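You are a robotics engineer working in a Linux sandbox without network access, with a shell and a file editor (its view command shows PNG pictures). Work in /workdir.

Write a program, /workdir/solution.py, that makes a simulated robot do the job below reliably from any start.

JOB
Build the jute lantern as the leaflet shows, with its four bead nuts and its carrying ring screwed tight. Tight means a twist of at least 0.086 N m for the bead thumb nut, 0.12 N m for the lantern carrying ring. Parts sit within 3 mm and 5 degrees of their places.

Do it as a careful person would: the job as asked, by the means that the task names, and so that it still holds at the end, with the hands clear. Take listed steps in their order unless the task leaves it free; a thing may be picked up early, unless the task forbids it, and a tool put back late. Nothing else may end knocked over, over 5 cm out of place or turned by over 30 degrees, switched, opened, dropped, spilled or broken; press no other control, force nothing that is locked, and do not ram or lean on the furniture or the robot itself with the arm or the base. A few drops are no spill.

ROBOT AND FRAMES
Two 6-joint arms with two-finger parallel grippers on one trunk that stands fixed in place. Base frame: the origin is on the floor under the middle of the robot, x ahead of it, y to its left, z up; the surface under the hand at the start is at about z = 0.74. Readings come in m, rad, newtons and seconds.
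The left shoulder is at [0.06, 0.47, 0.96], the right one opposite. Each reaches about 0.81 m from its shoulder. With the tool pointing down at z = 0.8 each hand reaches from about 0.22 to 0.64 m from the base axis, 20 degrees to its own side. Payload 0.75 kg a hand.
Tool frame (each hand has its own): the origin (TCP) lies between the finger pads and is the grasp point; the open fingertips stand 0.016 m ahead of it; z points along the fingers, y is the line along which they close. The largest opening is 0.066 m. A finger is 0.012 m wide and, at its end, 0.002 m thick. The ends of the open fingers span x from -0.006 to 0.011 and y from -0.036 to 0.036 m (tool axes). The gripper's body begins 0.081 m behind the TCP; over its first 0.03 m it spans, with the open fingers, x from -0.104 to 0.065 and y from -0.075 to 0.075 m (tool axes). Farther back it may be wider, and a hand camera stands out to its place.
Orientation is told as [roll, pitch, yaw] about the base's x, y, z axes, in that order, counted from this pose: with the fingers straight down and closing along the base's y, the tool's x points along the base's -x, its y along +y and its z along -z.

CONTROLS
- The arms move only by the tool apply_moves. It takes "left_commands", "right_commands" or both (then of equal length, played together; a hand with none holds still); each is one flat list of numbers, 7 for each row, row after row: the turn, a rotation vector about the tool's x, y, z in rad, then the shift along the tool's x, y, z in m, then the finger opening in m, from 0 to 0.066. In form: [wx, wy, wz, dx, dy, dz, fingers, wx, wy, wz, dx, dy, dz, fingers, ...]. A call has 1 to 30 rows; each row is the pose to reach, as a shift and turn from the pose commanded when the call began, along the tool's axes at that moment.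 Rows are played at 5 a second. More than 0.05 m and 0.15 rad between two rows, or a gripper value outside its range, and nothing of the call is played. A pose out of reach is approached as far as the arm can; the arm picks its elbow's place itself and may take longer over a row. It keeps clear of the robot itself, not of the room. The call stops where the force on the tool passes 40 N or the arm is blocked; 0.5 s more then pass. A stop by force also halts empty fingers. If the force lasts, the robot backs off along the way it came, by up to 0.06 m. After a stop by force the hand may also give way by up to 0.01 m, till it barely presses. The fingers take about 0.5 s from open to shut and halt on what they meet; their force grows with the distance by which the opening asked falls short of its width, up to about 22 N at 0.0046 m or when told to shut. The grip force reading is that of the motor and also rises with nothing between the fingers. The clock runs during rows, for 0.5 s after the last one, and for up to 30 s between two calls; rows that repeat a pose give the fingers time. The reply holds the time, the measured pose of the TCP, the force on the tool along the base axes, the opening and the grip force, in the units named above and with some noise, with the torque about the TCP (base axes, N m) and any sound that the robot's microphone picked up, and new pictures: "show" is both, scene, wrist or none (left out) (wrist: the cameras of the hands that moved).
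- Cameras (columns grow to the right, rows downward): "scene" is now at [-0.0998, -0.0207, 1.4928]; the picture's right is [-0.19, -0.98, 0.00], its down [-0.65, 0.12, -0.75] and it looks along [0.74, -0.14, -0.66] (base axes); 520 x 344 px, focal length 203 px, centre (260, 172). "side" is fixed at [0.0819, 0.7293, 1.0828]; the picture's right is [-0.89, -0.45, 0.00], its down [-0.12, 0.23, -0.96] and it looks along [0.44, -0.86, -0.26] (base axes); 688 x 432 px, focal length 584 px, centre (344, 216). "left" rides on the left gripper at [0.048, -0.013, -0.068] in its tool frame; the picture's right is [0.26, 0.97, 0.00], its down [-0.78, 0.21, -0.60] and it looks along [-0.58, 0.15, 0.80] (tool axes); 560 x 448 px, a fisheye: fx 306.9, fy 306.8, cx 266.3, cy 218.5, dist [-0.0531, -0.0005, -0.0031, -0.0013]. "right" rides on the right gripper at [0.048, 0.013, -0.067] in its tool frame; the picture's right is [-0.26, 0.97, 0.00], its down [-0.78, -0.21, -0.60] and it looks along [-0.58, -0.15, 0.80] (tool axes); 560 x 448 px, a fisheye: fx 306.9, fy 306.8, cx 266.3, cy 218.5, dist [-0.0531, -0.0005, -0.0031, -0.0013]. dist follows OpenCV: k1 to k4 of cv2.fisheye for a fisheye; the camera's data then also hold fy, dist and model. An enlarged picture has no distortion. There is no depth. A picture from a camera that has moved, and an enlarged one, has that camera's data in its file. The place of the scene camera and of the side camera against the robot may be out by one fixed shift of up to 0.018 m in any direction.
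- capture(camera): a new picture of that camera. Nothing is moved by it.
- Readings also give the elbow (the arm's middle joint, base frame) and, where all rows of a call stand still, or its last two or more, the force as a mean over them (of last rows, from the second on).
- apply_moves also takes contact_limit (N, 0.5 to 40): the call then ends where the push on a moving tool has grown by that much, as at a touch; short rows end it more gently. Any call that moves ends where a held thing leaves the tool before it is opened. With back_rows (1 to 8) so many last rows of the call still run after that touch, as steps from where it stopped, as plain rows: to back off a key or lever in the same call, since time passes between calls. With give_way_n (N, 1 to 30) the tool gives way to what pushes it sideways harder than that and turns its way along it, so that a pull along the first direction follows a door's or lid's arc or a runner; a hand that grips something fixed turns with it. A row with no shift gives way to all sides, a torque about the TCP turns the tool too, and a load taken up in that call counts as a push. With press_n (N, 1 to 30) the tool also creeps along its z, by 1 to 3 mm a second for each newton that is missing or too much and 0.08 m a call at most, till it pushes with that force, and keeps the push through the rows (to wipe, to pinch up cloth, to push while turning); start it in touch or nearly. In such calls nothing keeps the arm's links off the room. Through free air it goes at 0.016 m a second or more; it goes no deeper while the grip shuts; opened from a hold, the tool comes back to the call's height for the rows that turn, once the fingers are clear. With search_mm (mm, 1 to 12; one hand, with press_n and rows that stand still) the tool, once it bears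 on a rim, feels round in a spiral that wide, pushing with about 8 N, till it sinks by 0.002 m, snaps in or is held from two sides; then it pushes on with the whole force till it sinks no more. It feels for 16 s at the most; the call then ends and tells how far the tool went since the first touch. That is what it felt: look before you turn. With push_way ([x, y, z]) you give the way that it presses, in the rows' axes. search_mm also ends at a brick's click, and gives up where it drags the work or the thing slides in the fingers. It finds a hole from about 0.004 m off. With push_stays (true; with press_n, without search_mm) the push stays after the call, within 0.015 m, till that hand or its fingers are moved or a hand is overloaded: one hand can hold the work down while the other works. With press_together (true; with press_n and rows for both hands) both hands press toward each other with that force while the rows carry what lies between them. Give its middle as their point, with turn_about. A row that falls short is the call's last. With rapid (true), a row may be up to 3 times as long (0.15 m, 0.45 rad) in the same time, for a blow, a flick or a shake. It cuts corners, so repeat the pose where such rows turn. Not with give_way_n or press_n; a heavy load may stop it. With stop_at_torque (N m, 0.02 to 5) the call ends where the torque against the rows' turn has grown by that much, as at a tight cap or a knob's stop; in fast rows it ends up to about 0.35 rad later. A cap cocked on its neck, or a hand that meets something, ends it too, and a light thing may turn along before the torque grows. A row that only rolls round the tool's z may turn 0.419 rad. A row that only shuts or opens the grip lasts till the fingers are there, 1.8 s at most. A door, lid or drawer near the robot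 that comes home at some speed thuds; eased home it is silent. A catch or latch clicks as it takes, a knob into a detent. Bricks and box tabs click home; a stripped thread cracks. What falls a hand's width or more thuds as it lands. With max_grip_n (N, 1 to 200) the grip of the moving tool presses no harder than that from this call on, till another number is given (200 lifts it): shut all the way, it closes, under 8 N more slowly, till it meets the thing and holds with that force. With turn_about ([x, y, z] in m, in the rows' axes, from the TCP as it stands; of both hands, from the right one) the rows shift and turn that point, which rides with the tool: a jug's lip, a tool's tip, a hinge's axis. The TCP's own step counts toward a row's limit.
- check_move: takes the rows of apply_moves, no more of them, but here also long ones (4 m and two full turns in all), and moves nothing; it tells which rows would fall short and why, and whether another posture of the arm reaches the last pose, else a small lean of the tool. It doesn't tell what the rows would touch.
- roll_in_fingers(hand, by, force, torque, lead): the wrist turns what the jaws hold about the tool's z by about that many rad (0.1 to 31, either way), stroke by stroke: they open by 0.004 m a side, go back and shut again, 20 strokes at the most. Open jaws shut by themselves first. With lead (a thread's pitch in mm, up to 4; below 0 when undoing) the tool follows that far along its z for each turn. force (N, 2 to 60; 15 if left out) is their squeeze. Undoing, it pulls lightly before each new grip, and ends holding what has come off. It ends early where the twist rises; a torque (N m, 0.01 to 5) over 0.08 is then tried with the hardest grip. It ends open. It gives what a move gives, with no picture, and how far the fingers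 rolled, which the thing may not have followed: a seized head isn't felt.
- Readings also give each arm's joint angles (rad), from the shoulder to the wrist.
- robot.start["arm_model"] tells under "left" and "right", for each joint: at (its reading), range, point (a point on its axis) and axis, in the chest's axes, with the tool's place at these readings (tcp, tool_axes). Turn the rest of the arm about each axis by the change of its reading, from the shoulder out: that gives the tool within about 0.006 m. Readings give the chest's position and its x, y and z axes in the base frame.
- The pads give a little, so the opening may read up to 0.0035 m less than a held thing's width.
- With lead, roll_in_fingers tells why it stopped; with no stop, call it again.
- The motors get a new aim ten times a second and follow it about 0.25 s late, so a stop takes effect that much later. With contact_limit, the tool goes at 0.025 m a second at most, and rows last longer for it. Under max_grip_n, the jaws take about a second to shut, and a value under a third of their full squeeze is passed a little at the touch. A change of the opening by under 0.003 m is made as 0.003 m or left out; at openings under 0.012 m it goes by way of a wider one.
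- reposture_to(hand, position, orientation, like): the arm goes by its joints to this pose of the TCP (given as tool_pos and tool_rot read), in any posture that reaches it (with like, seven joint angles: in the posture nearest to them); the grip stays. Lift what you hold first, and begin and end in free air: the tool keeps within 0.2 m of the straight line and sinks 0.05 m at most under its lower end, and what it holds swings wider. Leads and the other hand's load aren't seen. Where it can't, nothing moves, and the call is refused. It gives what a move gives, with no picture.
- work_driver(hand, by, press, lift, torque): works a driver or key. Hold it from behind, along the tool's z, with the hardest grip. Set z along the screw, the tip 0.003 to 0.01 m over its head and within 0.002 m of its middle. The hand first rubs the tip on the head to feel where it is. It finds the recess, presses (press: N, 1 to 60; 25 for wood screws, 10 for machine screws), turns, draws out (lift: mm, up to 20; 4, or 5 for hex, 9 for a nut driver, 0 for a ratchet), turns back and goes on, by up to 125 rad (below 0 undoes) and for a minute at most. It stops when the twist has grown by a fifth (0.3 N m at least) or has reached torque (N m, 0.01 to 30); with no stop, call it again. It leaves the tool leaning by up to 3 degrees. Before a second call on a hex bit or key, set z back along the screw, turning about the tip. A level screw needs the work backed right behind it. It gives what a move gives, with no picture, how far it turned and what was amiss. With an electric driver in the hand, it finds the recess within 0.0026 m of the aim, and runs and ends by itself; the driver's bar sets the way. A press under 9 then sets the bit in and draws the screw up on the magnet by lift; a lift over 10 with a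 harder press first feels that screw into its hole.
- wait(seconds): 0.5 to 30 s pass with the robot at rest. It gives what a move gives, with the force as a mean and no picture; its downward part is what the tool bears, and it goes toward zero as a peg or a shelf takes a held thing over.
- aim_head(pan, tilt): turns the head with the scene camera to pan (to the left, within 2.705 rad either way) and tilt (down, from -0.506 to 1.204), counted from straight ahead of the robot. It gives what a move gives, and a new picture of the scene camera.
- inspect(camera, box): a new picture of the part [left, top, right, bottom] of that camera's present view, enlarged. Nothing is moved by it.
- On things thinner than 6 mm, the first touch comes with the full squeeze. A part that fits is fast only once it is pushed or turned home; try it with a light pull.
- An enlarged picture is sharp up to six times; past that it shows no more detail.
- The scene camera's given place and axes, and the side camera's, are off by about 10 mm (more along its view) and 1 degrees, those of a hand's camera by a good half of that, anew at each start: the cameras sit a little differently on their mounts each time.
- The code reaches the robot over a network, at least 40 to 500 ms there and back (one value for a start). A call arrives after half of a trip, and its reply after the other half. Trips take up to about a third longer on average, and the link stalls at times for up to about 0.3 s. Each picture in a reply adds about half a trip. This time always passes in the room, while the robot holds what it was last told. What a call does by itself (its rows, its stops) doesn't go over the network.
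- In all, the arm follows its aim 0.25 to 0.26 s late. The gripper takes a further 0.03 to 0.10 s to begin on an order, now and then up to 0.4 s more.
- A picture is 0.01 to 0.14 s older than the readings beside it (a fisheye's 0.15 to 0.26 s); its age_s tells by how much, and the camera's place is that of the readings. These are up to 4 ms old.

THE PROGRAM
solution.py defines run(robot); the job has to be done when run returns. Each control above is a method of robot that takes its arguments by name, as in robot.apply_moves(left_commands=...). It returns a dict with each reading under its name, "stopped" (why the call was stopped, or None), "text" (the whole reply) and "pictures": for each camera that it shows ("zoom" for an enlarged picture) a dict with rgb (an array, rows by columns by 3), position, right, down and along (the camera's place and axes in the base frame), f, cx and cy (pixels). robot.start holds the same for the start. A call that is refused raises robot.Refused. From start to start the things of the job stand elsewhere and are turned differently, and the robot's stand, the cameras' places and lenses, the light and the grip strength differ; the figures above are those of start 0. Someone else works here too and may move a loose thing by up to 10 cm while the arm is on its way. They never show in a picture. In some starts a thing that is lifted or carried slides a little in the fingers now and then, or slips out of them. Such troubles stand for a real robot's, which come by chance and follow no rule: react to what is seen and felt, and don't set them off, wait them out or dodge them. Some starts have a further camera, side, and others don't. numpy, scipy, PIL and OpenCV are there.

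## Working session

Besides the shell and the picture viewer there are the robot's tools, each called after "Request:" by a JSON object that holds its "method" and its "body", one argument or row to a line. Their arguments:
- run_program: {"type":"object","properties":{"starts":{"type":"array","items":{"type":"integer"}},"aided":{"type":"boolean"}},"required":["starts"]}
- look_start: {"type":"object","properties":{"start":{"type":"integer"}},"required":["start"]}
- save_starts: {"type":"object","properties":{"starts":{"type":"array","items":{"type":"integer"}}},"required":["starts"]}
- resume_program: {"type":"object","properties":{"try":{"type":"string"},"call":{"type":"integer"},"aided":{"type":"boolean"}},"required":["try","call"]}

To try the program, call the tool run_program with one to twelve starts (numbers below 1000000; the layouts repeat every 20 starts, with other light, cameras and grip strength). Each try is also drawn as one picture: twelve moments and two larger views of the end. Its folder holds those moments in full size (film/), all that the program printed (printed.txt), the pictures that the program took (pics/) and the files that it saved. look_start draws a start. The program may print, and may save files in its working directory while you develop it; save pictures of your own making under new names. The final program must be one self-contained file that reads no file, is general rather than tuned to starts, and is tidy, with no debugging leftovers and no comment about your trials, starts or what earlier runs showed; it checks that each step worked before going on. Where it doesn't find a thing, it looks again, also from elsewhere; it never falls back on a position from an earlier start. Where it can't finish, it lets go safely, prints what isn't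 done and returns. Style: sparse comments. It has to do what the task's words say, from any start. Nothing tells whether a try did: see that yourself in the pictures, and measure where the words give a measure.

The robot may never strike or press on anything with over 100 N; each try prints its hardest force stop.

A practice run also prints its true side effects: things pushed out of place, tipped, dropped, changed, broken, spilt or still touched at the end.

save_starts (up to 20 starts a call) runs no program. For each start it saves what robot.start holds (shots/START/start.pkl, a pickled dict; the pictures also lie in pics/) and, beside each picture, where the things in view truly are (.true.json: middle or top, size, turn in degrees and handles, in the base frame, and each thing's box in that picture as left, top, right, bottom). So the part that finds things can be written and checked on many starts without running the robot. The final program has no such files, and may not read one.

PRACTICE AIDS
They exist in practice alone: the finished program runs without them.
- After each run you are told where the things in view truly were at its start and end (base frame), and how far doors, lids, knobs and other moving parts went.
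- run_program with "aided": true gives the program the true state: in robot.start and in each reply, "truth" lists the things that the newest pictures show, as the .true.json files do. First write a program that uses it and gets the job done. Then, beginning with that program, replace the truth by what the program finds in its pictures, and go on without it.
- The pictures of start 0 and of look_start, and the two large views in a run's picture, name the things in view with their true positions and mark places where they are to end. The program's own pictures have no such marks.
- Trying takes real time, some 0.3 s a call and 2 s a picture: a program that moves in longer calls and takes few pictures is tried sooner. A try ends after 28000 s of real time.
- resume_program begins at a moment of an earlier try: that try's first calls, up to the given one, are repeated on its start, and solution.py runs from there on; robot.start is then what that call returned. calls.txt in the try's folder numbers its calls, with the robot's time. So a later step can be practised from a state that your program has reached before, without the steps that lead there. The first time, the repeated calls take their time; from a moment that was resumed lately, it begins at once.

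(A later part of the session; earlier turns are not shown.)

```bash
cd /workdir; ls; wc -l src/*.py
```

```text
dev
pics
runs
shots
solution.py
src
start0
tools
   147 src/a_geom.py
   374 src/b_shapes.py
   261 src/c_vision.py
   237 src/d_arm.py
   192 src/e_cell.py
   146 src/f_survey.py
   135 src/g_grips.py
   289 src/h_hands.py
   204 src/i_find.py
   401 src/j_job.py
  2386 total
```

```bash
cd /workdir; cat src/j_job.py
```

```text
# ---------------------------------------------------------------- the job

RELAY = 1.2
STANDS = dict(post=yawed(EYE, 360, 45), ring=yawed(RING_LYING, 360, 45), candle=[EYE] + yawed(ON_SIDE, 360, 45))
# Pitch and depth of the thread, the turns before the twist is felt for, the squeeze to turn with,
# the rise in twist that shows the part tight, and the step between readings of the twist.
THREADS = dict(nut=(0.75 * MM, 5.0 * MM, 6.1, 20, 0.12, 0.2), ring=(1.0 * MM, 6.0 * MM, 5.75, 18, 0.16, 0.17))


class Planner(Finder):
    """Each plan is a cost and the first thing to do."""

    def stage(self, arm, part, grips, poses, rise, spare=1.0, more=()):
        return Stage(arm, grips, poses, rise, self.obstacles(arm, [part], False) + list(more), spare, len(grips.T) == 1)

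    def sources(self, part):
        """For each arm that may begin: its grips, and the stage of picking up unless it holds the part already."""
        arm, grips, poses = self.holder(part), self.grips[part.name], part.T @ TURNS[part.name]
        if arm:
            grips = arm.hold[None]
            grips.T = inv(arm.grip)[None]
            return {arm: (grips, [])}
        if part.name in FLIPS and lean_of(part.T) > 0.5:
            poses = np.r_[poses, part.T @ FLIPS[part.name] @ TURNS[part.name]]
        return {arm: (grips, [self.stage(arm, part, grips, poses, LIFT)]) for arm in self.arms}

    def begin(self, arm, part, grip, poses, then):
        return then if arm.held is part else partial(self.pick, arm, part, grip, poses[0], LIFT)

    def at_place(self, arm, part, grips, place):
        """A socket or candle that has sagged in the hand may go in leaning a little."""
        leans = np.r_[[0 * UP], circle(6) * 2.5 * DEG][:None if len(grips.T) == 1 and part.name in ('socket', 'candle') else 1]
        drops, i, k = grid(place.drops, range(len(leans)), range(len(place.turns)))
        poses = shifted(place.T @ frame(turn(leans[i])) @ place.turns[k], np.outer(drops, UP))
        stage = self.stage(arm, part, grips, poses, place.mouths[0] + 0.014 - drops[:, None, None], 0.5)
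        stage.cost += (1.0 * (drops > 0) + 40 * drops + 0.7 * (i > 0))[:, None]
        return stage

    def last_leg(self, arm, part, place):
        """Where the part is to go after a change of grip; a lying candle has to be stood up first."""
        grips = self.grips[part.name]
        if part.name != 'candle' or lean_of(part.T) < 0.5:
            return self.at_place(arm, part, grips, place)
        stage = self.stage(arm, part, grips, at(*self.free_spots(part)[0]) @ TURNS[part.name], LIFT)
        stage.cost += RELAY
        return stage

    def plan(self, parts, place, straight=True):
        """The cheapest way for one of the parts to its place: straight, by way of the mat, or from hand to hand."""
        best, sources = (np.inf, None, None), {part: self.sources(part) for part in parts}
        for part in parts if straight else []:
            for arm, (grips, picks) in sources[part].items():
                cost, j, poses = cheapest(*picks, self.at_place(arm, part, grips, place), limit=best[0])
                if poses:
                    best = cost, part, self.begin(arm, part, grips[j], poses, partial(self.insert, arm, place, poses[-1]))
        for part in parts:
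            puts = {arm: self.last_leg(arm, part, place) for arm in self.arms}
            least = min(cheapest(*picks)[0] if picks else 0 for _, picks in sources[part].values())
            least += RELAY + min(cheapest(stage, limit=best[0] - RELAY - least)[0] for stage in puts.values())
            for ways in [self.handovers] * (part.name in ('panel', 'plate')) + [self.stopovers]:
                if least < best[0]:
                    best = min([best, *ways(part, sources[part], puts, best[0])], key=first)
        note('PLAN', place.kind, best[0], best[2] and best[2].func.__name__, best[2] and [a.name for a in best[2].args if isinstance(a, Arm)][0])
        return best

    def free_spots(self, part):
        """Spots on the mat with room for the part, those first that both hands reach well and that were seen bare."""
        points = np.c_[tuple(grid(np.arange(-0.16, 0.11, 0.03), np.arange(-0.27, 0.28, 0.03), [0]))]
        size = 0.03 if part.name == 'ring' else part.shape.width
        things = [thing for thing in self.landmarks[1:] + self.parts if thing is not part] + [self.leaflet]
        room = clearance(np.c_[points + 0.008 * UP, np.full(len(points), size)][:, None], things, 0.06)
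        far = np.max([norm(points - arm.frames(HOME)[0][:3, 3], axis=1) for arm in self.arms], 0)
        around = (points[:, None] + np.r_[circle(6), [UP * 0]] * size).reshape(-1, 3)
        bare = np.any([survey.bare(around, []) for survey in self.overviews], 0).reshape(len(points), -1).all(1)
        fixtures = self.bench.shape.corners[self.bench.shape.corners[:, 2] > 0]
        fits = (room > max(0.02, 0.6 * size)) & (points[:, 0] - size > DIM['mat_x0'] * MM) & (norm(points - part.p, axis=1) > 1.2 * size)
        fits &= norm((points[:, None] - fixtures)[..., :2], axis=2).min(1) > 0.8 * size
        return points[fits][np.argsort((far - 2 * room - bare)[fits])]

    def stands(self, part):
        """Poses in which the part can be left, each with the way to leave it there."""
        if part.name not in ('panel', 'plate'):
            turns = STANDS.get(part.name, [EYE])[:1 if part.name == 'candle' and lean_of(part.T) < 0.5 else None]
            for point, R in itertools.product(self.free_spots(part)[:8 if len(turns) == 1 else 4], turns):
                yield resting(part.shape, R, point), self.set_down
        elif self.holder(part):
            for point in HOLDERS[part.name]:
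                slot = Place(part.name, self.bench, point, [14])
                if not any(slot.has_entered(other) for other in self.loose(part.name)):
                    yield slot.T, partial(self.slot_in, slot) if part.name == 'panel' else self.set_down

    def stopovers(self, part, sources, puts, limit):
        for T, leave in self.stands(part):
            poses = T @ TURNS[part.name]
            rest = RELAY + min(cheapest(self.stage(arm, part, put.grips, poses, LIFT), put, limit=limit - RELAY)[0]
                               for arm, put in puts.items())
            for arm, (grips, picks) in sources.items() if rest < limit else []:
                cost, j, found = cheapest(*picks, self.stage(arm, part, grips, poses, LIFT), limit=limit - rest)
                if found:
                    limit = cost + rest - 0.05
                    yield cost + rest, part, self.begin(arm, part, grips[j], found, partial(leave, arm, found[-1]))

    def handovers(self, part, sources, puts, limit):
        for giver, (grips, picks) in sources.items():
            taker = self.other(giver)
            for ahead, yaw in itertools.product((0.3, 0.37), vec(0, 25, -25, 50, -50) * DEG):
                poses = at(*carry(self.trunk.T, vec(ahead, 0, 0))[:2], 0.2, yaw) @ TURNS[part.name]
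                take = self.stage(taker, part, puts[taker].grips, poses, 0)
                for _ in range(8):
                    rest, k, taken = cheapest(take, puts[taker], limit=limit - RELAY)
                    if not taken:
                        break
                    grip = take.grips[k]
                    T = taken[0] @ grip.T
                    hands = [body for step in (0, T[:3, :3] @ grip.out) for body in taker.bodies(taker.solve(shifted(T, step)), grip.gap())]
                    cost, j, found = cheapest(*picks, self.stage(giver, part, grips, poses, 0, more=hands), limit=limit - RELAY - rest)
                    if found:
                        limit = cost + rest + RELAY - 0.05
                        then = partial(self.hand_over, giver, found[-1], grip, inv(found[-1]) @ taken[0])
                        yield cost + rest + RELAY, part, self.begin(giver, part, grips[j], found, then)
                        break
                    take.cost[norm((poses[:, None] @ take.grips.T - T)[..., :3, 3], axis=-1) < 0.008] = np.inf


class Builder(Planner):
    def __init__(self, robot):
        super().__init__(robot)
        self.done, self.mishaps = [], (Trouble, robot.Refused, ValueError, IndexError)

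    def places(self):
        """The leaflet's steps in their order."""
        base, rod = self.base, DIM['rod']
        yield Place('socket', base, (0, 0, 12), [6], drops=[3])
        yield Place('candle', base, (0, 0, 15.5), [14.5], drops=[8])
        for k in (0, 3, 1, 2):
            yield Place('post', base, (*np.multiply(CORNERS[k], rod), 12), [129, 108, 6], np.pi + k * np.pi / 2)
        for i, j in ((1, 0), (-1, 0), (0, 1), (0, -1)):
            posts = [part for part in self.built if part.name == 'post' and part.p @ (i, j, 0) > 0]
            label = 'lattice' if j else 'rosette'
            yield Place('panel', base, (i * rod, j * rod, 18), [100], abs(j) * np.pi / 2, label, posts, drops=[10, 20, 30, 40])
        yield Place('plate', base, (0, 0, 118), [23])
        plate = self.built[-1]
        for k in (0, 3, 1, 2):
            yield Place('nut', base, (*np.multiply(CORNERS[k], rod), 139), [9.5], slack=1.5)
        yield Place('roof', plate, (0, 0, 1), [7], guides=[plate])
        roof = self.built[-1]
        yield Place('ring', roof, (0, 0, DIM['knob_z'] + 6.4), [3.6], guides=[roof], slack=1.0)

    def candidates(self, place):
        return [part for part in self.loose(place.kind) if part.label == place.label]

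    def choose(self, place):
        """Looks the bench over and returns the part that is best taken next."""
        self.scan()
        if not self.candidates(place):
            self.hunt(lambda: self.candidates(place))
        parts = self.candidates(place)
        if not parts:
            for roof in self.loose('roof'):
                self.set_aside(roof)
            raise Trouble(f'no {place.kind} is in sight')
        part = parts[0] if len(parts) == 1 else self.plan(parts, place)[1] or parts[0]
        return part if part.name in HOLDERS and part.shown else self.examine(part)

    def fetch(self, part, place, regrip):
        """Gets the part into its place, and returns the arm that holds it there."""
        for _ in range(7):
            action = self.plan([part], place, not regrip)[2] or regrip and self.plan([part], place)[2] or self.room_for(part)
            if not action:
                break
            action()
            if action.func == self.insert:
                return action.args[0]
            regrip = False
        raise Trouble(f'no hand can bring the {part.name} to its place')

    def room_for(self, part):
        """What to do where no way to its place is open: lay the part down, or move away the one that hems it in."""
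        def gap(other):
            return norm(other.p - part.p) - other.shape.width

        others = [other for other in self.loose() if other is not part and other.name not in ('panel', 'plate') and gap(other) < 0.07]
        mover = part if self.holder(part) else min(others, key=gap, default=None)
        return mover and partial(self.set_aside, mover)

    def set_aside(self, part):
        """Leaves the part on a stand or, failing that, on the mat in a posture that the hand can give it."""
        postures = [part.T[:3, :3]] + yawed(ON_SIDE, 360, 45) * (part.name in ('nut', 'post'))
        spots = [(resting(part.shape, R, point), self.set_down) for R in postures for point in self.free_spots(part)[:24:2]]
        sources = self.sources(part)
        for (T, leave), (arm, (grips, picks)) in itertools.product([*self.stands(part), *spots], sources.items()):
            _, j, poses = cheapest(*picks, self.stage(arm, part, grips, T @ TURNS[part.name], LIFT))
            if poses:
                if picks:
                    self.pick(arm, part, grips[j], poses[0], LIFT)
                return leave(arm, poses[-1])
        raise Trouble(f'the {part.name} cannot be set aside')

    def reseat(self, part, place):
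        """Takes hold again of a part that has stuck on its way in, and brings it home."""
        (_, j, poses), arm = min([(cheapest(*picks), arm) for arm, (_, picks) in self.sources(part).items()], key=lambda way: way[0][0])
        if not poses:
            raise Trouble(f'no hand can reach the stuck {part.name}')
        self.pick(arm, part, self.grips[part.name][j], poses[0], 0)
        self.insert(arm, place, place.T @ place.turn_of(part))
        return arm

    def sits(self, part, place, eyes):
        """Measures a part that has been let go in its place, or above it to slide home."""
        (middle, radius), fall = self.spot(part), max(place.miss(part)[1], 0)
        if fall > 2.5 * MM:
            self.look(eyes, spots=[(middle - UP * fall / 2, radius + fall / 2)])
            trials = []
            for part.T in shifted(part.T, np.outer(np.arange(-fall, 2 * MM, 3 * MM), UP)):
                part.cov = spread(1, 1.5, 1, 1.2)
                place.confine(part)
                trials.append((fit(self.views, self.things(), [part], [part])[part][0], part.T))
            note('SLID', [(round(share, 2), round((T[2, 3] - place.T[2, 3]) / MM)) for share, T in trials])
            part.T = max(trials, key=first)[1]
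        for wide in (1, 9):
            part.cov = wide * spread(1, 1.5, 1, 2)
            place.confine(part)
            (share, _), = self.look(eyes, [part], [self.spot(part)])
            if share > 0.45:
                break
        aside, height, lean = place.miss(part)
        note('PLACED', part.name, share, aside / MM, height / MM, lean / DEG)
        if share < 0.25:
            self.forget(part)
            raise Trouble(f'the {part.name} has left its place')
        return aside < 3 * MM and place.rise(part) < place.slack + MM and lean < 5 * DEG

    def put(self, place, attempt):
        part = next((part for part in self.parts if part not in self.built and part.name == place.kind
                     and (self.holder(part) or place.has_entered(part))), None) or self.choose(place)
        stuck = bool(place.has_entered(part) and not self.holder(part))
        for arm in self.arms * stuck:
            self.park(arm)
        if not (stuck and self.sits(part, place, [self.head])):
            arm = self.reseat(part, place) if stuck else self.fetch(part, place, attempt % 2 == 0 and bool(self.holder(part)))
            self.jostled()
            self.let_go(arm)
            if not self.sits(part, place, [arm, self.other(arm), self.head]):
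                raise Trouble(f'the {part.name} does not sit in its place')
        if place.kind not in THREADS:
            place.settle(part)
        self.built.append(part)

    def screw(self, place, attempt):
        """Turns the last part home stroke by stroke, and judges by its height and by the twist that it takes."""
        part = self.built[-1]
        pitch, depth, free_turns, squeeze, torque, step = THREADS[part.name]
        height = place.miss(part)[1]
        _, arm, grip, high, low = min([self.arc(arm, part, place.T @ at(0, 0, height)) for arm in self.arms], key=first)
        if not grip:
            raise Trouble(f'no hand can turn the {part.name}')
        note('ARC', part.name, arm.name, np.arccos(-grip.T[2, 2]) / DEG, high / DEG, low / DEG)
        rapid = bool(-grip.T[2, 2] > np.cos(15 * DEG))

        def poses(headings, drops=0.0):
            return place.T @ frame(rot_z(headings), np.multiply.outer(height - drops, UP)) @ grip.T

        def start():
            """A nut can be held at any heading, the ring along or across its loop."""
            lag = (high + 0.2 - yaw_of(inv(place.T) @ part.T)) % (np.pi / 2) - 0.2
            return high - max(lag, 0) * (part.name == 'ring')

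        def sweep(begin, end, drop=0.0):
            shares = np.linspace(0, 1, int(abs(end - begin) / (7.8 * DEG * (1 + rapid))) + 2)[1:]
            return arm.solve(poses(begin + shares * (end - begin), shares * drop))

        def wind_back(now):
            if abs(start() - now) > 0.1:
                arm.play(sweep(now, start()), rest=2, rapid=rapid)
            return start()

        self.park(self.other(arm))
        part.T = place.T @ at(0, 0, height, yaw_of(inv(place.T) @ part.T))
        heading = start()
        self.reach(arm, part, Grips(**{**vars(grip), 'T': inv(part.T) @ poses(heading)}))
        looked, overrun, felt, idle = place.turned, 0.0, 0, [0.03]
        for _ in range(15 + int(9 * LAP / (high - low))):
            headings = np.linspace(high, low, 60)
            headings = headings[leeway(arm.solve(poses(headings))) > -0.02]
            high, low = headings[[0, -1]] if len(headings) > 30 else (high, low)
            begin = heading = wind_back(heading)
            self.adjust(arm, poses(heading), carry(place.T, height * UP), 0.7 * MM, 3)
            arm.set_gap(0, max_grip_n=squeeze + 12 * overrun)
            note('shut', state(self, arm))
            if arm.opening < 2.5 * MM:
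                raise Trouble(f'the grip missed the {part.name}')
            tight, width = False, arm.opening
            while heading > low + 1e-3 and not tight:
                end = max(heading - max(LAP * (free_turns - place.turned), step), low)
                try:
                    arm.play(sweep(heading, end, pitch * (heading - end) / LAP + 0.5 * MM), free=False, rapid=rapid, stop_at_torque=1.4 * torque)
                except Stopped:
                    tight, end = True, heading + wrap(yaw_of(inv(place.T) @ arm.hand() @ inv(grip.T)) - heading + 2) - 2
                height = max(height - pitch * (heading - end) / LAP, -depth)
                place.turned += max(heading - end, 0.1) / LAP
                heading, twist = end, -arm.moment @ arm.hand()[:3, 2] / max(-grip.T[2, 2], 0.7)
                note('   turn', heading / DEG, 'twist', -twist, tight, state(self, arm), 'lag', (arm.command - arm.q) * 1e3)
                near = place.turned > free_turns - 0.01
                tight |= abs(arm.opening - width) > 2 * MM or near and twist - np.median(idle) > torque
                idle += [twist] * (not near)
            overrun += min((begin - heading) / LAP, max(place.turned - 6.1, 0)) * (height + depth < 1.3 * MM)
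            part.T = place.T @ at(0, 0, height, yaw_of(inv(place.T) @ part.T) + heading - begin)
            arm.play([arm.q, arm.q], free=False, gap=vec(0, grip.gap()))
            heading = wind_back(heading)
            if near or tight or part.name == 'ring' or place.turned > looked + 0.7:
                part.cov, looked = spread(0.3, 18 if tight else 6, 0.4, 0.8), place.turned
                self.jostled()
                self.look([arm, self.head], [part], [self.spot(part)], starts=48 if tight else 12)
                height = place.miss(part)[1]
            home = near and height + depth < 1.3 * MM
            felt = felt + 1 if tight and home else max(felt - 1, 0)
            note('STROKE', 'turns', place.turned, 'height', (height + depth) / MM, 'tight', tight, 'felt', felt, 'over', overrun)
            if felt == 3 or home and overrun > 1.4:
                return self.let_go(arm)
        raise Trouble(f'the {part.name} does not screw home')

    def recover(self, place):
        """Brings both hands into the clear after a mishap."""
        for arm in self.arms:
            if arm.held and not self.has_load(arm):
                self.forget(arm.held)
                arm.held = None
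            if arm.held:
                inside = place.has_entered(arm.held)
                rise = place.mouths[0] + 0.014 - place.miss(arm.held)[1] if inside else LIFT - arm.held.p[2]
                if rise > 0:
                    arm.slide(shifted(arm.hand(), UP * rise), 0.004, rest=2, partly=True)
            elif arm.hold:
                self.let_go(arm)
        self.find_base()

    def persist(self, step, place):
        for attempt in range(1, 7):
            try:
                return step(place, attempt)
            except self.mishaps as trouble:
                note('TROUBLE', repr(trouble))
                last = trouble
            try:
                self.recover(place)
            except self.mishaps as trouble:
                print(f'No clean way out: {trouble}.')
        raise last

    def prepare(self):
        for arm in self.arms:
            arm.sync(HOME)
        self.find_kit()
        self.find_leaflet(self.overview())
        self.scan()
        for arm in self.arms:
            self.tune(arm)
            self.park(arm)

    def fit_in(self, place):
        self.persist(self.put, place)
        if place.kind in THREADS:
            self.persist(self.screw, place)
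        self.done.append(place)

    def check_lantern(self):
        """Looks at the finished lantern with the hands away."""
        for arm in self.arms:
            self.park(arm)
        self.find_base()
        for place, part in zip(self.done[-2:], self.built[-2:]):
            part.cov = spread(1.5, 2, 1.5, 1.5)
            (share, _), = self.look([self.head], [part], [self.spot(part)])
            aside, height, lean = place.miss(part)
            note('FINAL', part.name, share, aside / MM, height / MM, lean / DEG)
            if share < 0.25 or aside > 3 * MM or height > 3 * MM or lean > 5 * DEG:
                raise Trouble(f'the {part.name} has left its place')

    def withdraw(self):
        for arm in self.arms:
            try:
                if arm.held:
                    self.set_aside(arm.held)
                self.park(arm)
            except self.mishaps as trouble:
                print(f'The {arm.name} arm stays where it is: {trouble}.')


def run(robot):
    builder = Builder(robot)
    try:
        builder.prepare()
        for place in builder.places():
            builder.fit_in(place)
        builder.check_lantern()
        print('The lantern is built.')
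    except builder.mishaps as trouble:
        left = {kind: count - sum(place.kind == kind for place in builder.done) for kind, count in KIT.items()}
        print(f'Not done: {trouble}. Still to fit:', ', '.join(f'{n} x {kind}' for kind, n in left.items() if n) or 'nothing')
        builder.withdraw()
```

```bash
cd /workdir; cat src/h_hands.py src/g_grips.py
```

```text
# ---------------------------------------------------------------- basic skills

LIFT = 0.036
# The parts that give in a grip, and the squeeze to hold them with.
SOFT = dict(roof=7, ring=12)


class Place:
    """Where a kind of part belongs on its anchor.

    On its way in it can catch at the mouths, and from the drops it slides home by itself: both are heights over that place.
    """

    def __init__(self, kind, anchor, point, mouths, yaw=0.0, label=None, guides=(), slack=1.3, drops=()):
        self.kind, self.anchor, self.label, self.guides = kind, anchor, label, list(guides)
        self.search, self.turned = 0.45 * MM, 0.0
        self.turns, self.drops = TURNS['nut' if kind == 'ring' else kind], vec(0, *drops) * MM
        self.offset, self.mouths, self.slack = at(*vec(*point) * MM, yaw), [mouth * MM for mouth in mouths], slack * MM

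    @property
    def T(self):
        return self.anchor.T @ self.offset

    def miss(self, part):
        """How far the part is off sideways, how high it stands, and by how much it leans."""
        local = inv(self.T) @ part.T
        return norm(local[:2, 3]), local[2, 3], lean_of(local)

    def rise(self, part):
        """How high the part's highest side stands over its seat."""
        _, height, lean = self.miss(part)
        return height + max(lean - 0.7 * DEG, 0) * part.shape.width

    def has_entered(self, part):
        aside, height, lean = self.miss(part)
        return aside < 12 * MM and height < self.mouths[0] + 2 * MM and lean < 12 * DEG

    def turn_of(self, part):
        """That one of the part's equal turns which it is nearest to."""
        return min(self.turns, key=lambda T: abs(yaw_of(inv(self.T @ T) @ part.T)))

    def confine(self, part):
        """A part that is well into its place has only its play to be off sideways."""
        gain = part.cov[:, 3:5] @ np.linalg.inv(part.cov[3:5, 3:5] + np.eye(2) * (0.7 * MM) ** 2)
        part.T, part.cov = nudged(part.T, gain @ (self.T[:2, 3] - part.p[:2])), part.cov - gain @ part.cov[3:5]

    def settle(self, part):
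        """Takes the part to rest flat on its seat."""
        local = inv(self.T) @ part.T
        part.T = self.T @ at(*local[:2, 3], 0, yaw_of(local))


class Worker(Cell):
    def __init__(self, robot):
        super().__init__(robot)
        self.grips = make_grips(self.shapes)

    def tune(self, arm):
        """Learns the arm's errors from a few looks at the base."""
        target, good = vec(-0.02, -0.03 * arm.side, 0.03), 0
        for n, (heading, rise) in enumerate([(35, 50), (5, 30), (85, 35), (45, 70), (50, 22), (20, 45), (70, 55), (30, 35)]):
            def wish(h, r, far):
                return 4 * wrap(h - heading * DEG * arm.side) ** 2 + 6 * (r - rise * DEG) ** 2 + 4 * far

            q = self.viewpoint(arm, target, 0.05, wish, self.landmarks, near=0.33 if n == 0 else 0.2)
            if q is None:
                continue
            self.travel(arm, q, (0.05, 0.016, OPEN, 0.03)[n % 4])
            self.look([arm], spots=[(target, 0.1)])
            good += self.quality > 0.45
            if good < 2 and self.quality < 0.45:
                good = 0
                arm.start_afresh()
            if n < 3 or np.trace(arm.mount.cov[3:, 3:]) > (2 * MM) ** 2:
                self.find_mount(arm)
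            if good == 5:
                return
        if good < 3:
            raise Trouble(f'the {arm.name} hand camera does not make out the base')

    def adjust(self, arm, goal, point, tolerance, tries=5):
        """Trims the hand until the point that it carries (given where it is to be) is within tolerance across."""
        local = carry(inv(goal), point)
        for _ in range(tries):
            hand = arm.hand()
            miss, askew = point - carry(hand, local), norm(twist_between(hand, goal)[:3])
            if norm(miss[:2]) < tolerance and abs(miss[2]) < tolerance + MM and askew < 0.8 * DEG:
                return
            arm.slide(goal if askew > 0.5 * DEG else shifted(hand, miss))

    def spot(self, part):
        return carry(part.T, part.shape.middle), 1.15 * part.shape.radius + 4 * MM

    def holder(self, part):
        return next((arm for arm in self.arms if arm.held is part), None)

    def check_hold(self, arm, eyes, spots, also=(), inside=None):
        """Measures how the held part sits; between flat pads it can slide two ways and pivot."""
        part, hand = arm.held, arm.hand()
        if not self.has_load(arm):
            raise Trouble(f'the {part.name} has left the {arm.name} hand')
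        self.squash(arm)
        x, y, z = hand[:3, :3].T
        ways = vec([*y, *np.cross(y, part.p - carry(hand, TIP))], [0, 0, 0, *x], [0, 0, 0, *z]).T * [2.5 * DEG, 2.5 * MM, 2.5 * MM]
        for wide in (1, 16):
            part.cov = wide * (ways @ ways.T + spread(0.8, 0.8, 0.6, 0.6))
            if inside and wide == 1:
                inside.confine(part)
            for body in also:
                body.cov = spread(0.2, 1, 0.4, 0.3)
            (share, count), *_ = self.look(eyes, [part, *also], spots, starts=16 * int(np.sqrt(wide)))
            if share > 0.5:
                return
        if share < 0.3 and count > 8:
            raise Trouble(f'the {part.name} is not in the {arm.name} hand as it should be')

    def squash(self, arm):
        if arm.held.name in SOFT:
            note('squash', state(self, arm))
            factor = min((arm.opening + 0.7 * MM) / arm.hold.width, 1)
            arm.held.shape = self.shapes[arm.held.name].squashed(arm.grip[1, :3], factor)

    def has_load(self, arm):
        return arm.opening > 0.45 * arm.hold.width

    def reach(self, arm, part, grip):
        """Brings the open fingers round the part."""
        was, T = part.T, part.T @ grip.T
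        self.travel(arm, arm.solve(shifted(T, T[:3, :3] @ grip.out)), grip.gap())
        part.cov = spread(1, 3, 2.5, 1.2)
        (share, count), = self.look([arm], [part], [self.spot(part)])
        change = twist_between(was, part.T)
        if share < 0.3 or count < 10 or norm(change[3:]) > 8 * MM or norm(change[:3]) > 10 * DEG:
            part.shown = 0
            raise Trouble(f'the {part.name} is not where it was')
        T, arm.hold = part.T @ grip.T, grip
        near = shifted(T, T[:3, :3] @ (grip.out - 0.018 * unit(grip.out)))
        arm.slide(near)
        self.adjust(arm, near, carry(near, TIP), 1.0 * MM, 3)
        arm.slide(T, 0.005, free=False)
        self.adjust(arm, T, carry(T, TIP), 1.2 * MM, 2)

    def pick(self, arm, part, grip, T, rise):
        """Takes the part, which lies at T, from the bench or from the other hand."""
        giver, part.T = self.holder(part), T
        if giver:
            giver.take(part)
        else:
            self.park(self.other(arm))
        self.reach(arm, part, grip)
        arm.set_gap(0, rest=1, max_grip_n=SOFT.get(part.name, 200))
        note('grip', part.name, arm.opening / MM, grip.width / MM, twist_between(part.T @ grip.T, arm.hand()) / U)
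        if not -2 * MM < grip.width - arm.opening < (10 if part.name in SOFT else 4) * MM:
            raise Trouble(f'the grip missed the {part.name}')
        arm.take(part)
        arm.grip[1, 3] = inv(grip.T)[1, 3]
        if giver:
            self.let_go(giver)
            self.park(giver)
        elif rise:
            arm.slide(shifted(arm.hand(), UP * rise), 0.006, rest=3, partly=True)
        self.squash(arm)
        part.cov = spread(2.5, 2.5, 1.5, 1.5)
        self.look([arm], [part], [self.spot(part)])

    def let_go(self, arm):
        """Opens as wide as there is room for, and backs off until the fingers are clear."""
        hand, grip = arm.hand(), arm.hold
        out = hand[:3, :3] @ grip.out
        q = arm.solve(shifted(hand, np.outer([0, 0.5, 1], out)))
        things = self.obstacles(arm, [part for part in self.parts if norm(part.p - carry(hand, inv(grip.T)[:3, 3])) < 8 * MM])
        roomy = [share for share in (2, 1.5, 1, 0.75) if clearance(arm.hull(q, grip.gap(share)), things, 0.01).min() > 3 * MM]
        arm.play([arm.q], free=False)
        if arm.held:
            arm.held.shape, arm.held = self.shapes[arm.held.name], None
        arm.set_gap(grip.gap(max(roomy, default=0.5)), max_grip_n=200)
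        arm.hold = None
        arm.slide(shifted(hand, out), 0.007, rest=3, partly=True)

    def watch(self, arm, point, radius, skip):
        """Brings the idle hand's camera to see the point across the working hand's line of sight."""
        helper, way = self.other(arm), point - arm.camera().p

        def wish(heading, rise, far):
            return 1.2 * np.cos(heading - np.arctan2(way[1], way[0])) ** 2 + 4 * far + 1.5 * (rise - 0.55) ** 2

        q = self.viewpoint(helper, point, radius, wish, skip, near=0.19, also=[arm.held.p + 9 * MM * circle(12)])
        if q is None:
            return [arm, self.head]
        self.travel(helper, q)
        return [arm, helper, self.head]

    def bring(self, arm, T, tolerance):
        self.adjust(arm, T @ inv(arm.grip), T[:3, 3], tolerance)

    def lower(self, arm, T):
        arm.slide(T @ inv(arm.grip), 0.003, free=False, rest=3)

    def insert(self, arm, place, goal):
        """Lowers the held part to its place in short steps, pecking at each mouth and wherever else it catches."""
        part, top, goal = arm.held, place.mouths[0], inv(place.T) @ goal
        drop, goal[2, 3] = goal[2, 3], 0
        floor, bias = drop if drop > MM else -3 * MM, 0 * UP
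        misses, due, guided, inside = 0, np.inf, False, False
        radius = max(0.03, 1.1 * norm(part.shape.corners[:, :2], axis=1).max())

        def over(height, misses=0):
            aside = bias + (0.45 * MM if inside else place.search) * np.sqrt(misses // 2) * rot_z(2.4 * misses)[:, 0]
            return shifted(place.T @ goal @ at(0, 0, 0, 0.4 * MM / part.shape.width * (0, 1, -1)[misses % 3]), aside + UP * height)

        if not place.has_entered(part):
            self.park(self.other(arm))
            self.travel(arm, arm.solve(over(top + 0.014) @ inv(arm.grip)))
        eyes = self.watch(arm, over(top)[:3, 3], 0.7 * radius, [part, self.base, *place.guides])
        for _ in range(50):
            spot = over(0)[:3, 3] + UP * np.clip(part.p[2] - over(0)[2, 3] - 5 * MM, 0, top)
            watching = ([arm], [], ()) if guided else (eyes, [(spot, radius)], place.guides)
            self.check_hold(arm, *watching, inside and place)
            height = place.miss(part)[1]
            note('insert', part.name, 'h', height / MM, 'due', due / MM, 'misses', misses, twist_between(over(height), part.T)[:5] / U[:5], arm.moment)
            if height < place.slack + drop:
                return
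            height = place.rise(part)
            mouth = max([m for m in place.mouths if m < height + 2 * MM], default=0)
            if height > due and arm.has_crept():
                continue
            if height > due:
                misses, mouth = misses + 1, max(mouth, height)
                if misses > 14:
                    break
                self.jostled()
                bias = np.clip(bias + (place.T[:3, 3] - part.p) * vec(0.5, 0.5, 0) * inside, -1.5 * MM, 1.5 * MM)
                arm.slide(over(mouth + 4 * MM) @ inv(arm.grip), 0.004)
            elif due < np.inf and not guided:
                misses = 0
            inside = mouth < top - 2 * MM
            if height > mouth + 20 * MM or not mouth:
                aim = max(height - 26 * MM, mouth + 4 * MM if mouth else floor)
                due, guided = aim + 6 * MM if aim > 0 else place.slack, aim > max(mouth, drop) + 16 * MM
                self.lower(arm, over(aim))
            else:
                self.bring(arm, over(mouth + 2.5 * MM, misses), 0.5 * MM)
                due, guided = max(mouth - 2 * MM, place.slack), False
                self.lower(arm, over(max(mouth - 6 * MM, floor), misses))
        place.search = min(place.search + 0.4 * MM, 1.3 * MM)
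        raise Trouble(f'the {part.name} does not go in')

    def set_down(self, arm, T):
        part = arm.held
        self.park(self.other(arm))
        self.travel(arm, arm.solve(shifted(T, UP * 0.018) @ inv(arm.grip)))
        self.check_hold(arm, [arm, self.head], [self.spot(part)])
        self.bring(arm, shifted(T, UP * 0.005), 2 * MM)
        self.lower(arm, shifted(T, -UP * 0.003))
        if part.p[2] > T[2, 3] + 4 * MM:
            raise Trouble(f'something lies under the {part.name}')
        self.let_go(arm)
        part.T, part.cov = T, spread(1, 3, 2.5, 0.5)
        self.look([arm], [part], [self.spot(part)])

    def slot_in(self, slot, arm, T):
        self.insert(arm, slot, T)
        self.let_go(arm)

    def hand_over(self, giver, T, grip, turn_by):
        part = giver.held
        self.park(self.other(giver))
        self.travel(giver, giver.solve(T @ inv(giver.grip)))
        self.check_hold(giver, [giver], [self.spot(part)])
        self.pick(self.other(giver), part, grip, part.T @ turn_by, 0)

    def arc(self, arm, part, T):
        """The best sweep of this hand round the part at T: its cost, the arm, the grip and the first and last heading."""
        things, headings = self.obstacles(arm, [part], False), np.arange(180, -540, -4) * DEG
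        best = np.inf, arm, None, 0, 0
        for grip in self.grips['turn ' + part.name]:
            poses = T @ frame(rot_z(headings[:90])) @ grip.T
            q = arm.solve(poses)
            fine = (leeway(q) > 0.03) & (np.abs(q - np.roll(q, 1, 0)).max(1) < 0.2)
            fine &= leeway(arm.solve(shifted(poses, poses[:, :3, :3] @ grip.out))) > 0
            if fine.any():
                fine[fine] = clearance(arm.hull(q[fine], grip.gap()), things, 0.01) > 2 * MM
            for start, end in np.flatnonzero(np.diff(np.r_[0, fine, fine, 0].astype(int))).reshape(-1, 2):
                spare = max(end - start - 54, 0) // 2
                high, low = headings[start + spare], headings[end - spare - 1]
                if high - low > 0.3:
                    best = min(best, (grip.cost + 2 / (high - low), arm, grip, high, low), key=first)
        return best

# ---------------------------------------------------------------- grips, and the choice among them

TIP = vec(3.9, 0, 16) * MM


def spins(count):
    return frame(rot_z(np.arange(count) * LAP / count))


class Grips:
    """A table of ways to hold a part: the hand's pose T in the part's frame, the width held, the way out and a cost."""

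    def __init__(self, **columns):
        vars(self).update(columns)

    def __getitem__(self, rows):
        return Grips(**{name: column[rows] for name, column in vars(self).items()})

    def __add__(self, more):
        return Grips(**{name: np.concatenate([column, getattr(more, name)]) for name, column in vars(self).items()})

    def gap(self, share=1.0):
        return np.minimum(self.width + share * self.spare, OPEN)


def grips_on(shape, R, point, past, width, cost, spare=14, upward=False):
    """The fingertips go past the point by so many mm, open wider than the part by spare, and leave backward or upward."""
    each = np.ones(len(R))
    tip = (point + R[:, :, 2] * np.reshape(past, (-1, 1))) * MM
    away = np.outer(each, UP) if upward else -R[:, :, 2]
    inside = np.where(away > 0, shape.corners.max(0) - tip, tip - shape.corners.min(0)) + 5 * MM * np.abs(R[:, :, 0])
    back = (inside / np.maximum(np.abs(away), 1e-6)).min(1) + 0.02
    grips = Grips(T=frame(R, tip - R @ TIP), out=(away[:, None] @ R)[:, 0] * back[:, None],
                  width=width * each * MM, spare=spare * each * MM, cost=cost * each)
    hand = hand_spheres(1)
    points = carry(grips.T, hand[:, :3]) + (R[:, :, 1] * grips.gap(0.5)[:, None])[:, None] * hand[:, 4:]
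    return grips[clearance(np.insert(points, 3, hand[:, 3], 2), [Body('part', frame(), shape)], MM) > 0]


def tilts(limit, step=7):
    return np.arange(-(limit // step), limit // step + 1) * step * DEG


def make_grips(shapes):
    grips = {}

    def add(name, *row, **options):
        more = grips_on(shapes[name.split()[-1]], *row, **options)
        grips[name] = grips[name] + more if name in grips else more

    tilt, lean = grid(tilts(70, 5), tilts(10, 5))
    add('socket', pointing(0, tilt, lean), np.outer(12 + 2.5 * (np.abs(tilt) > 0.9), UP), 2, 50, 0.4 * tilt ** 2 + 12 * lean ** 2, spare=12)
    tilt, way = grid(np.union1d(tilts(22, 1), tilts(60, 6)), [-1, 1])
    add('socket', pointing(0, tilt), np.outer(way, [0, 23, 0]) + [0, 0, 12], 2, 6, 1.5 + 0.4 * tilt ** 2, spare=9, upward=True)
    tilt, lean, height = grid(tilts(84, 6), tilts(10, 5), [22, 33])
    add('candle', pointing(0, tilt, lean), np.outer(height, UP), 1, 38, 0.4 * tilt ** 2 + 12 * lean ** 2, spare=12)
    tilt = tilts(144, 12)[np.abs(tilts(144, 12)) > 1.6]
    add('candle', pointing(0, tilt), (0, 0, 22), 1, 38, 0.5, spare=12)
    heading, tilt, height, past = grid(np.arange(8) * 45 * DEG, tilts(77), [40, 55, 70, 85, 95], [8, 3])
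    corner = np.abs(np.sin(2 * heading))
    add('post', pointing(heading, tilt), np.outer(height, UP), past, 20 + 8.3 * corner,
        0.4 * tilt ** 2 + 1.5 * corner + ((height - 75) / 60) ** 2 + 0.4 * (past < 8))
    tilt, along, height = grid(tilts(84), [-30, -18, 0, 18, 30], [78, 90])
    add('panel', pointing(np.pi / 2, tilt), np.c_[0 * along, along, height], 5, 5, 0.4 * tilt ** 2 + (along / 45) ** 2, spare=11)
    tilt, way, height = grid(vec(49, 63, 77, 91) * DEG, [-1, 1], [45, 62])
    add('panel', pointing(np.pi / 2, way * tilt), np.c_[0 * way, -30 * way, height], 5, 5, 0.6 + 0.4 * tilt ** 2, spare=11)
    tilt, way, along = grid(tilts(63), [-1, 1], [-14, 0, 14])
    add('plate', pointing(0, tilt), np.c_[along, way * 46.75, 0 * way + 3], 1, 30.3, 0.4 * tilt ** 2 + (along / 20) ** 2, upward=True)
    heading, tilt = grid(np.arange(0, 90, 10) * DEG, tilts(70))
    add('roof', pointing(heading, tilt), (0, 0, 62), 2, 2 * DIM['knob'], 0.4 * tilt ** 2)
    tilt = tilts(77)
    add('nut', pointing(0, tilt), (0, 0, 0), 3.5, 20.5, 0.4 * tilt ** 2)
    add('nut', pointing(0, tilt), (0, 0, 0), 1.0, 20.5, 1 + 0.4 * tilt ** 2, spare=9)
    loop = 2 * (DIM['ring'] + DIM['ring_t'])
    length = DIM['ring_z'] + loop / 2
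    tilt, skew = grid(tilts(154), tilts(44, 22))
    add('ring', rot_y(skew) @ pointing(np.pi / 2, tilt), (0, 0, DIM['ring_z']), 2.5, loop, 0.2 * tilt ** 2 + 1.5 * np.abs(skew))
    tilt, heading = grid(tilts(147)[np.abs(tilts(147)) > 1.1], np.pi / 2 + tilts(20, 10))
    add('ring', pointing(heading, tilt), (0, 0, 6.5), 3, 2 * DIM['hub'], 0.3 + 0.2 * tilt ** 2 + np.abs(np.cos(heading)))
    add('ring', rot_y(np.pi / 2) @ pointing(np.pi / 2, tilts(154)), (0, 0, length / 2), 2.5, length, 1.5)
    tilt = tilts(70, 10)
    add('turn nut', pointing(0, tilt), (0, 0, 0.5), 3.5, 20.5, 0.5 * tilt ** 2, spare=9)
    add('turn ring', pointing(np.pi / 2, tilt), (0, 0, DIM['ring_z']), 4, loop, 0.5 * tilt ** 2, spare=18)
    return grips


# The turns that leave a part as it is; some may also be taken up the other way round.
TURNS = dict(socket=spins(60), candle=spins(48), post=spins(1), panel=spins(2), plate=spins(4), roof=spins(4), nut=spins(24),
             ring=spins(2))
FLIPS = dict(post=frame(turn(np.pi * unit(vec(1, 1, 0))), UP * DIM['post_h'] * MM), nut=frame(rot_x(np.pi)))


class Stage:
    """The cost of each grip on a part at each of its poses, for one arm; room for the hand is checked on demand."""

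    def __init__(self, arm, grips, poses, rise, things, spare=1.0, lax=False):
        self.arm, self.grips, self.poses, self.things, self.gap = arm, grips, poses, things, grips.gap(spare)
        self.least = -(4 if lax else 2) * MM
        T = poses[:, None] @ grips.T
        back = (T[..., :3, :3] @ grips.out[..., None])[..., 0]
        self.q = np.stack([arm.solve(shifted(T, step)) for step in (0, back, back / 2, UP * rise, UP * rise / 3)])
        free = np.maximum(leeway(self.q).min(0), -1)
        fine = (free > -0.035 * lax) & (np.abs(self.q - self.q[0]).max((0, 3)) < 1.2)
        self.cost = np.where(fine, 0.5 * np.exp(-free / 0.12) + 0.03 * self.q[0, ..., 3] ** 2, np.inf)
        self.checked = ~fine

    def check(self, bound, count):
        """Checks the entries with the lowest bound on the whole plan's cost."""
        bound = np.where(self.checked, np.inf, bound)
        k, j = np.unravel_index(np.argsort(bound, axis=None)[:min(np.isfinite(bound).sum(), count)], bound.shape)
        room = np.full(len(k), 0.012)
        for n, q in enumerate(self.q):
            live = room > self.least
            if live.any():
                gap = self.gap[j[live]] if n < 3 else self.grips.width[j[live]]
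                room[live] = np.minimum(room[live], clearance(self.arm.hull(q[k[live], j[live]], gap), self.things, 0.012))
        self.cost[k, j] += np.where(room > self.least, 3 * np.exp(-np.maximum(room, self.least) / (2 * MM)), np.inf)
        self.checked[k, j] = True


def cheapest(*stages, limit=np.inf):
    """The cheapest grip that serves all the stages: its cost, its row and the part's pose at each stage."""
    for n in range(200):
        lows = [stage.cost.min(0) for stage in stages]
        total = stages[0].grips.cost + sum(lows)
        j = int(total.argmin())
        picks = [int(stage.cost[:, j].argmin()) for stage in stages]
        if not total[j] < limit:
            break
        if all(stage.checked[k, j] for stage, k in zip(stages, picks)):
            return total[j], j, [stage.poses[k] for stage, k in zip(stages, picks)]
        for stage, low in zip(stages, lows):
            stage.check(stage.cost + total - np.where(np.isfinite(low), low, 0), 100 + 20 * n)
    return np.inf, None, None
```

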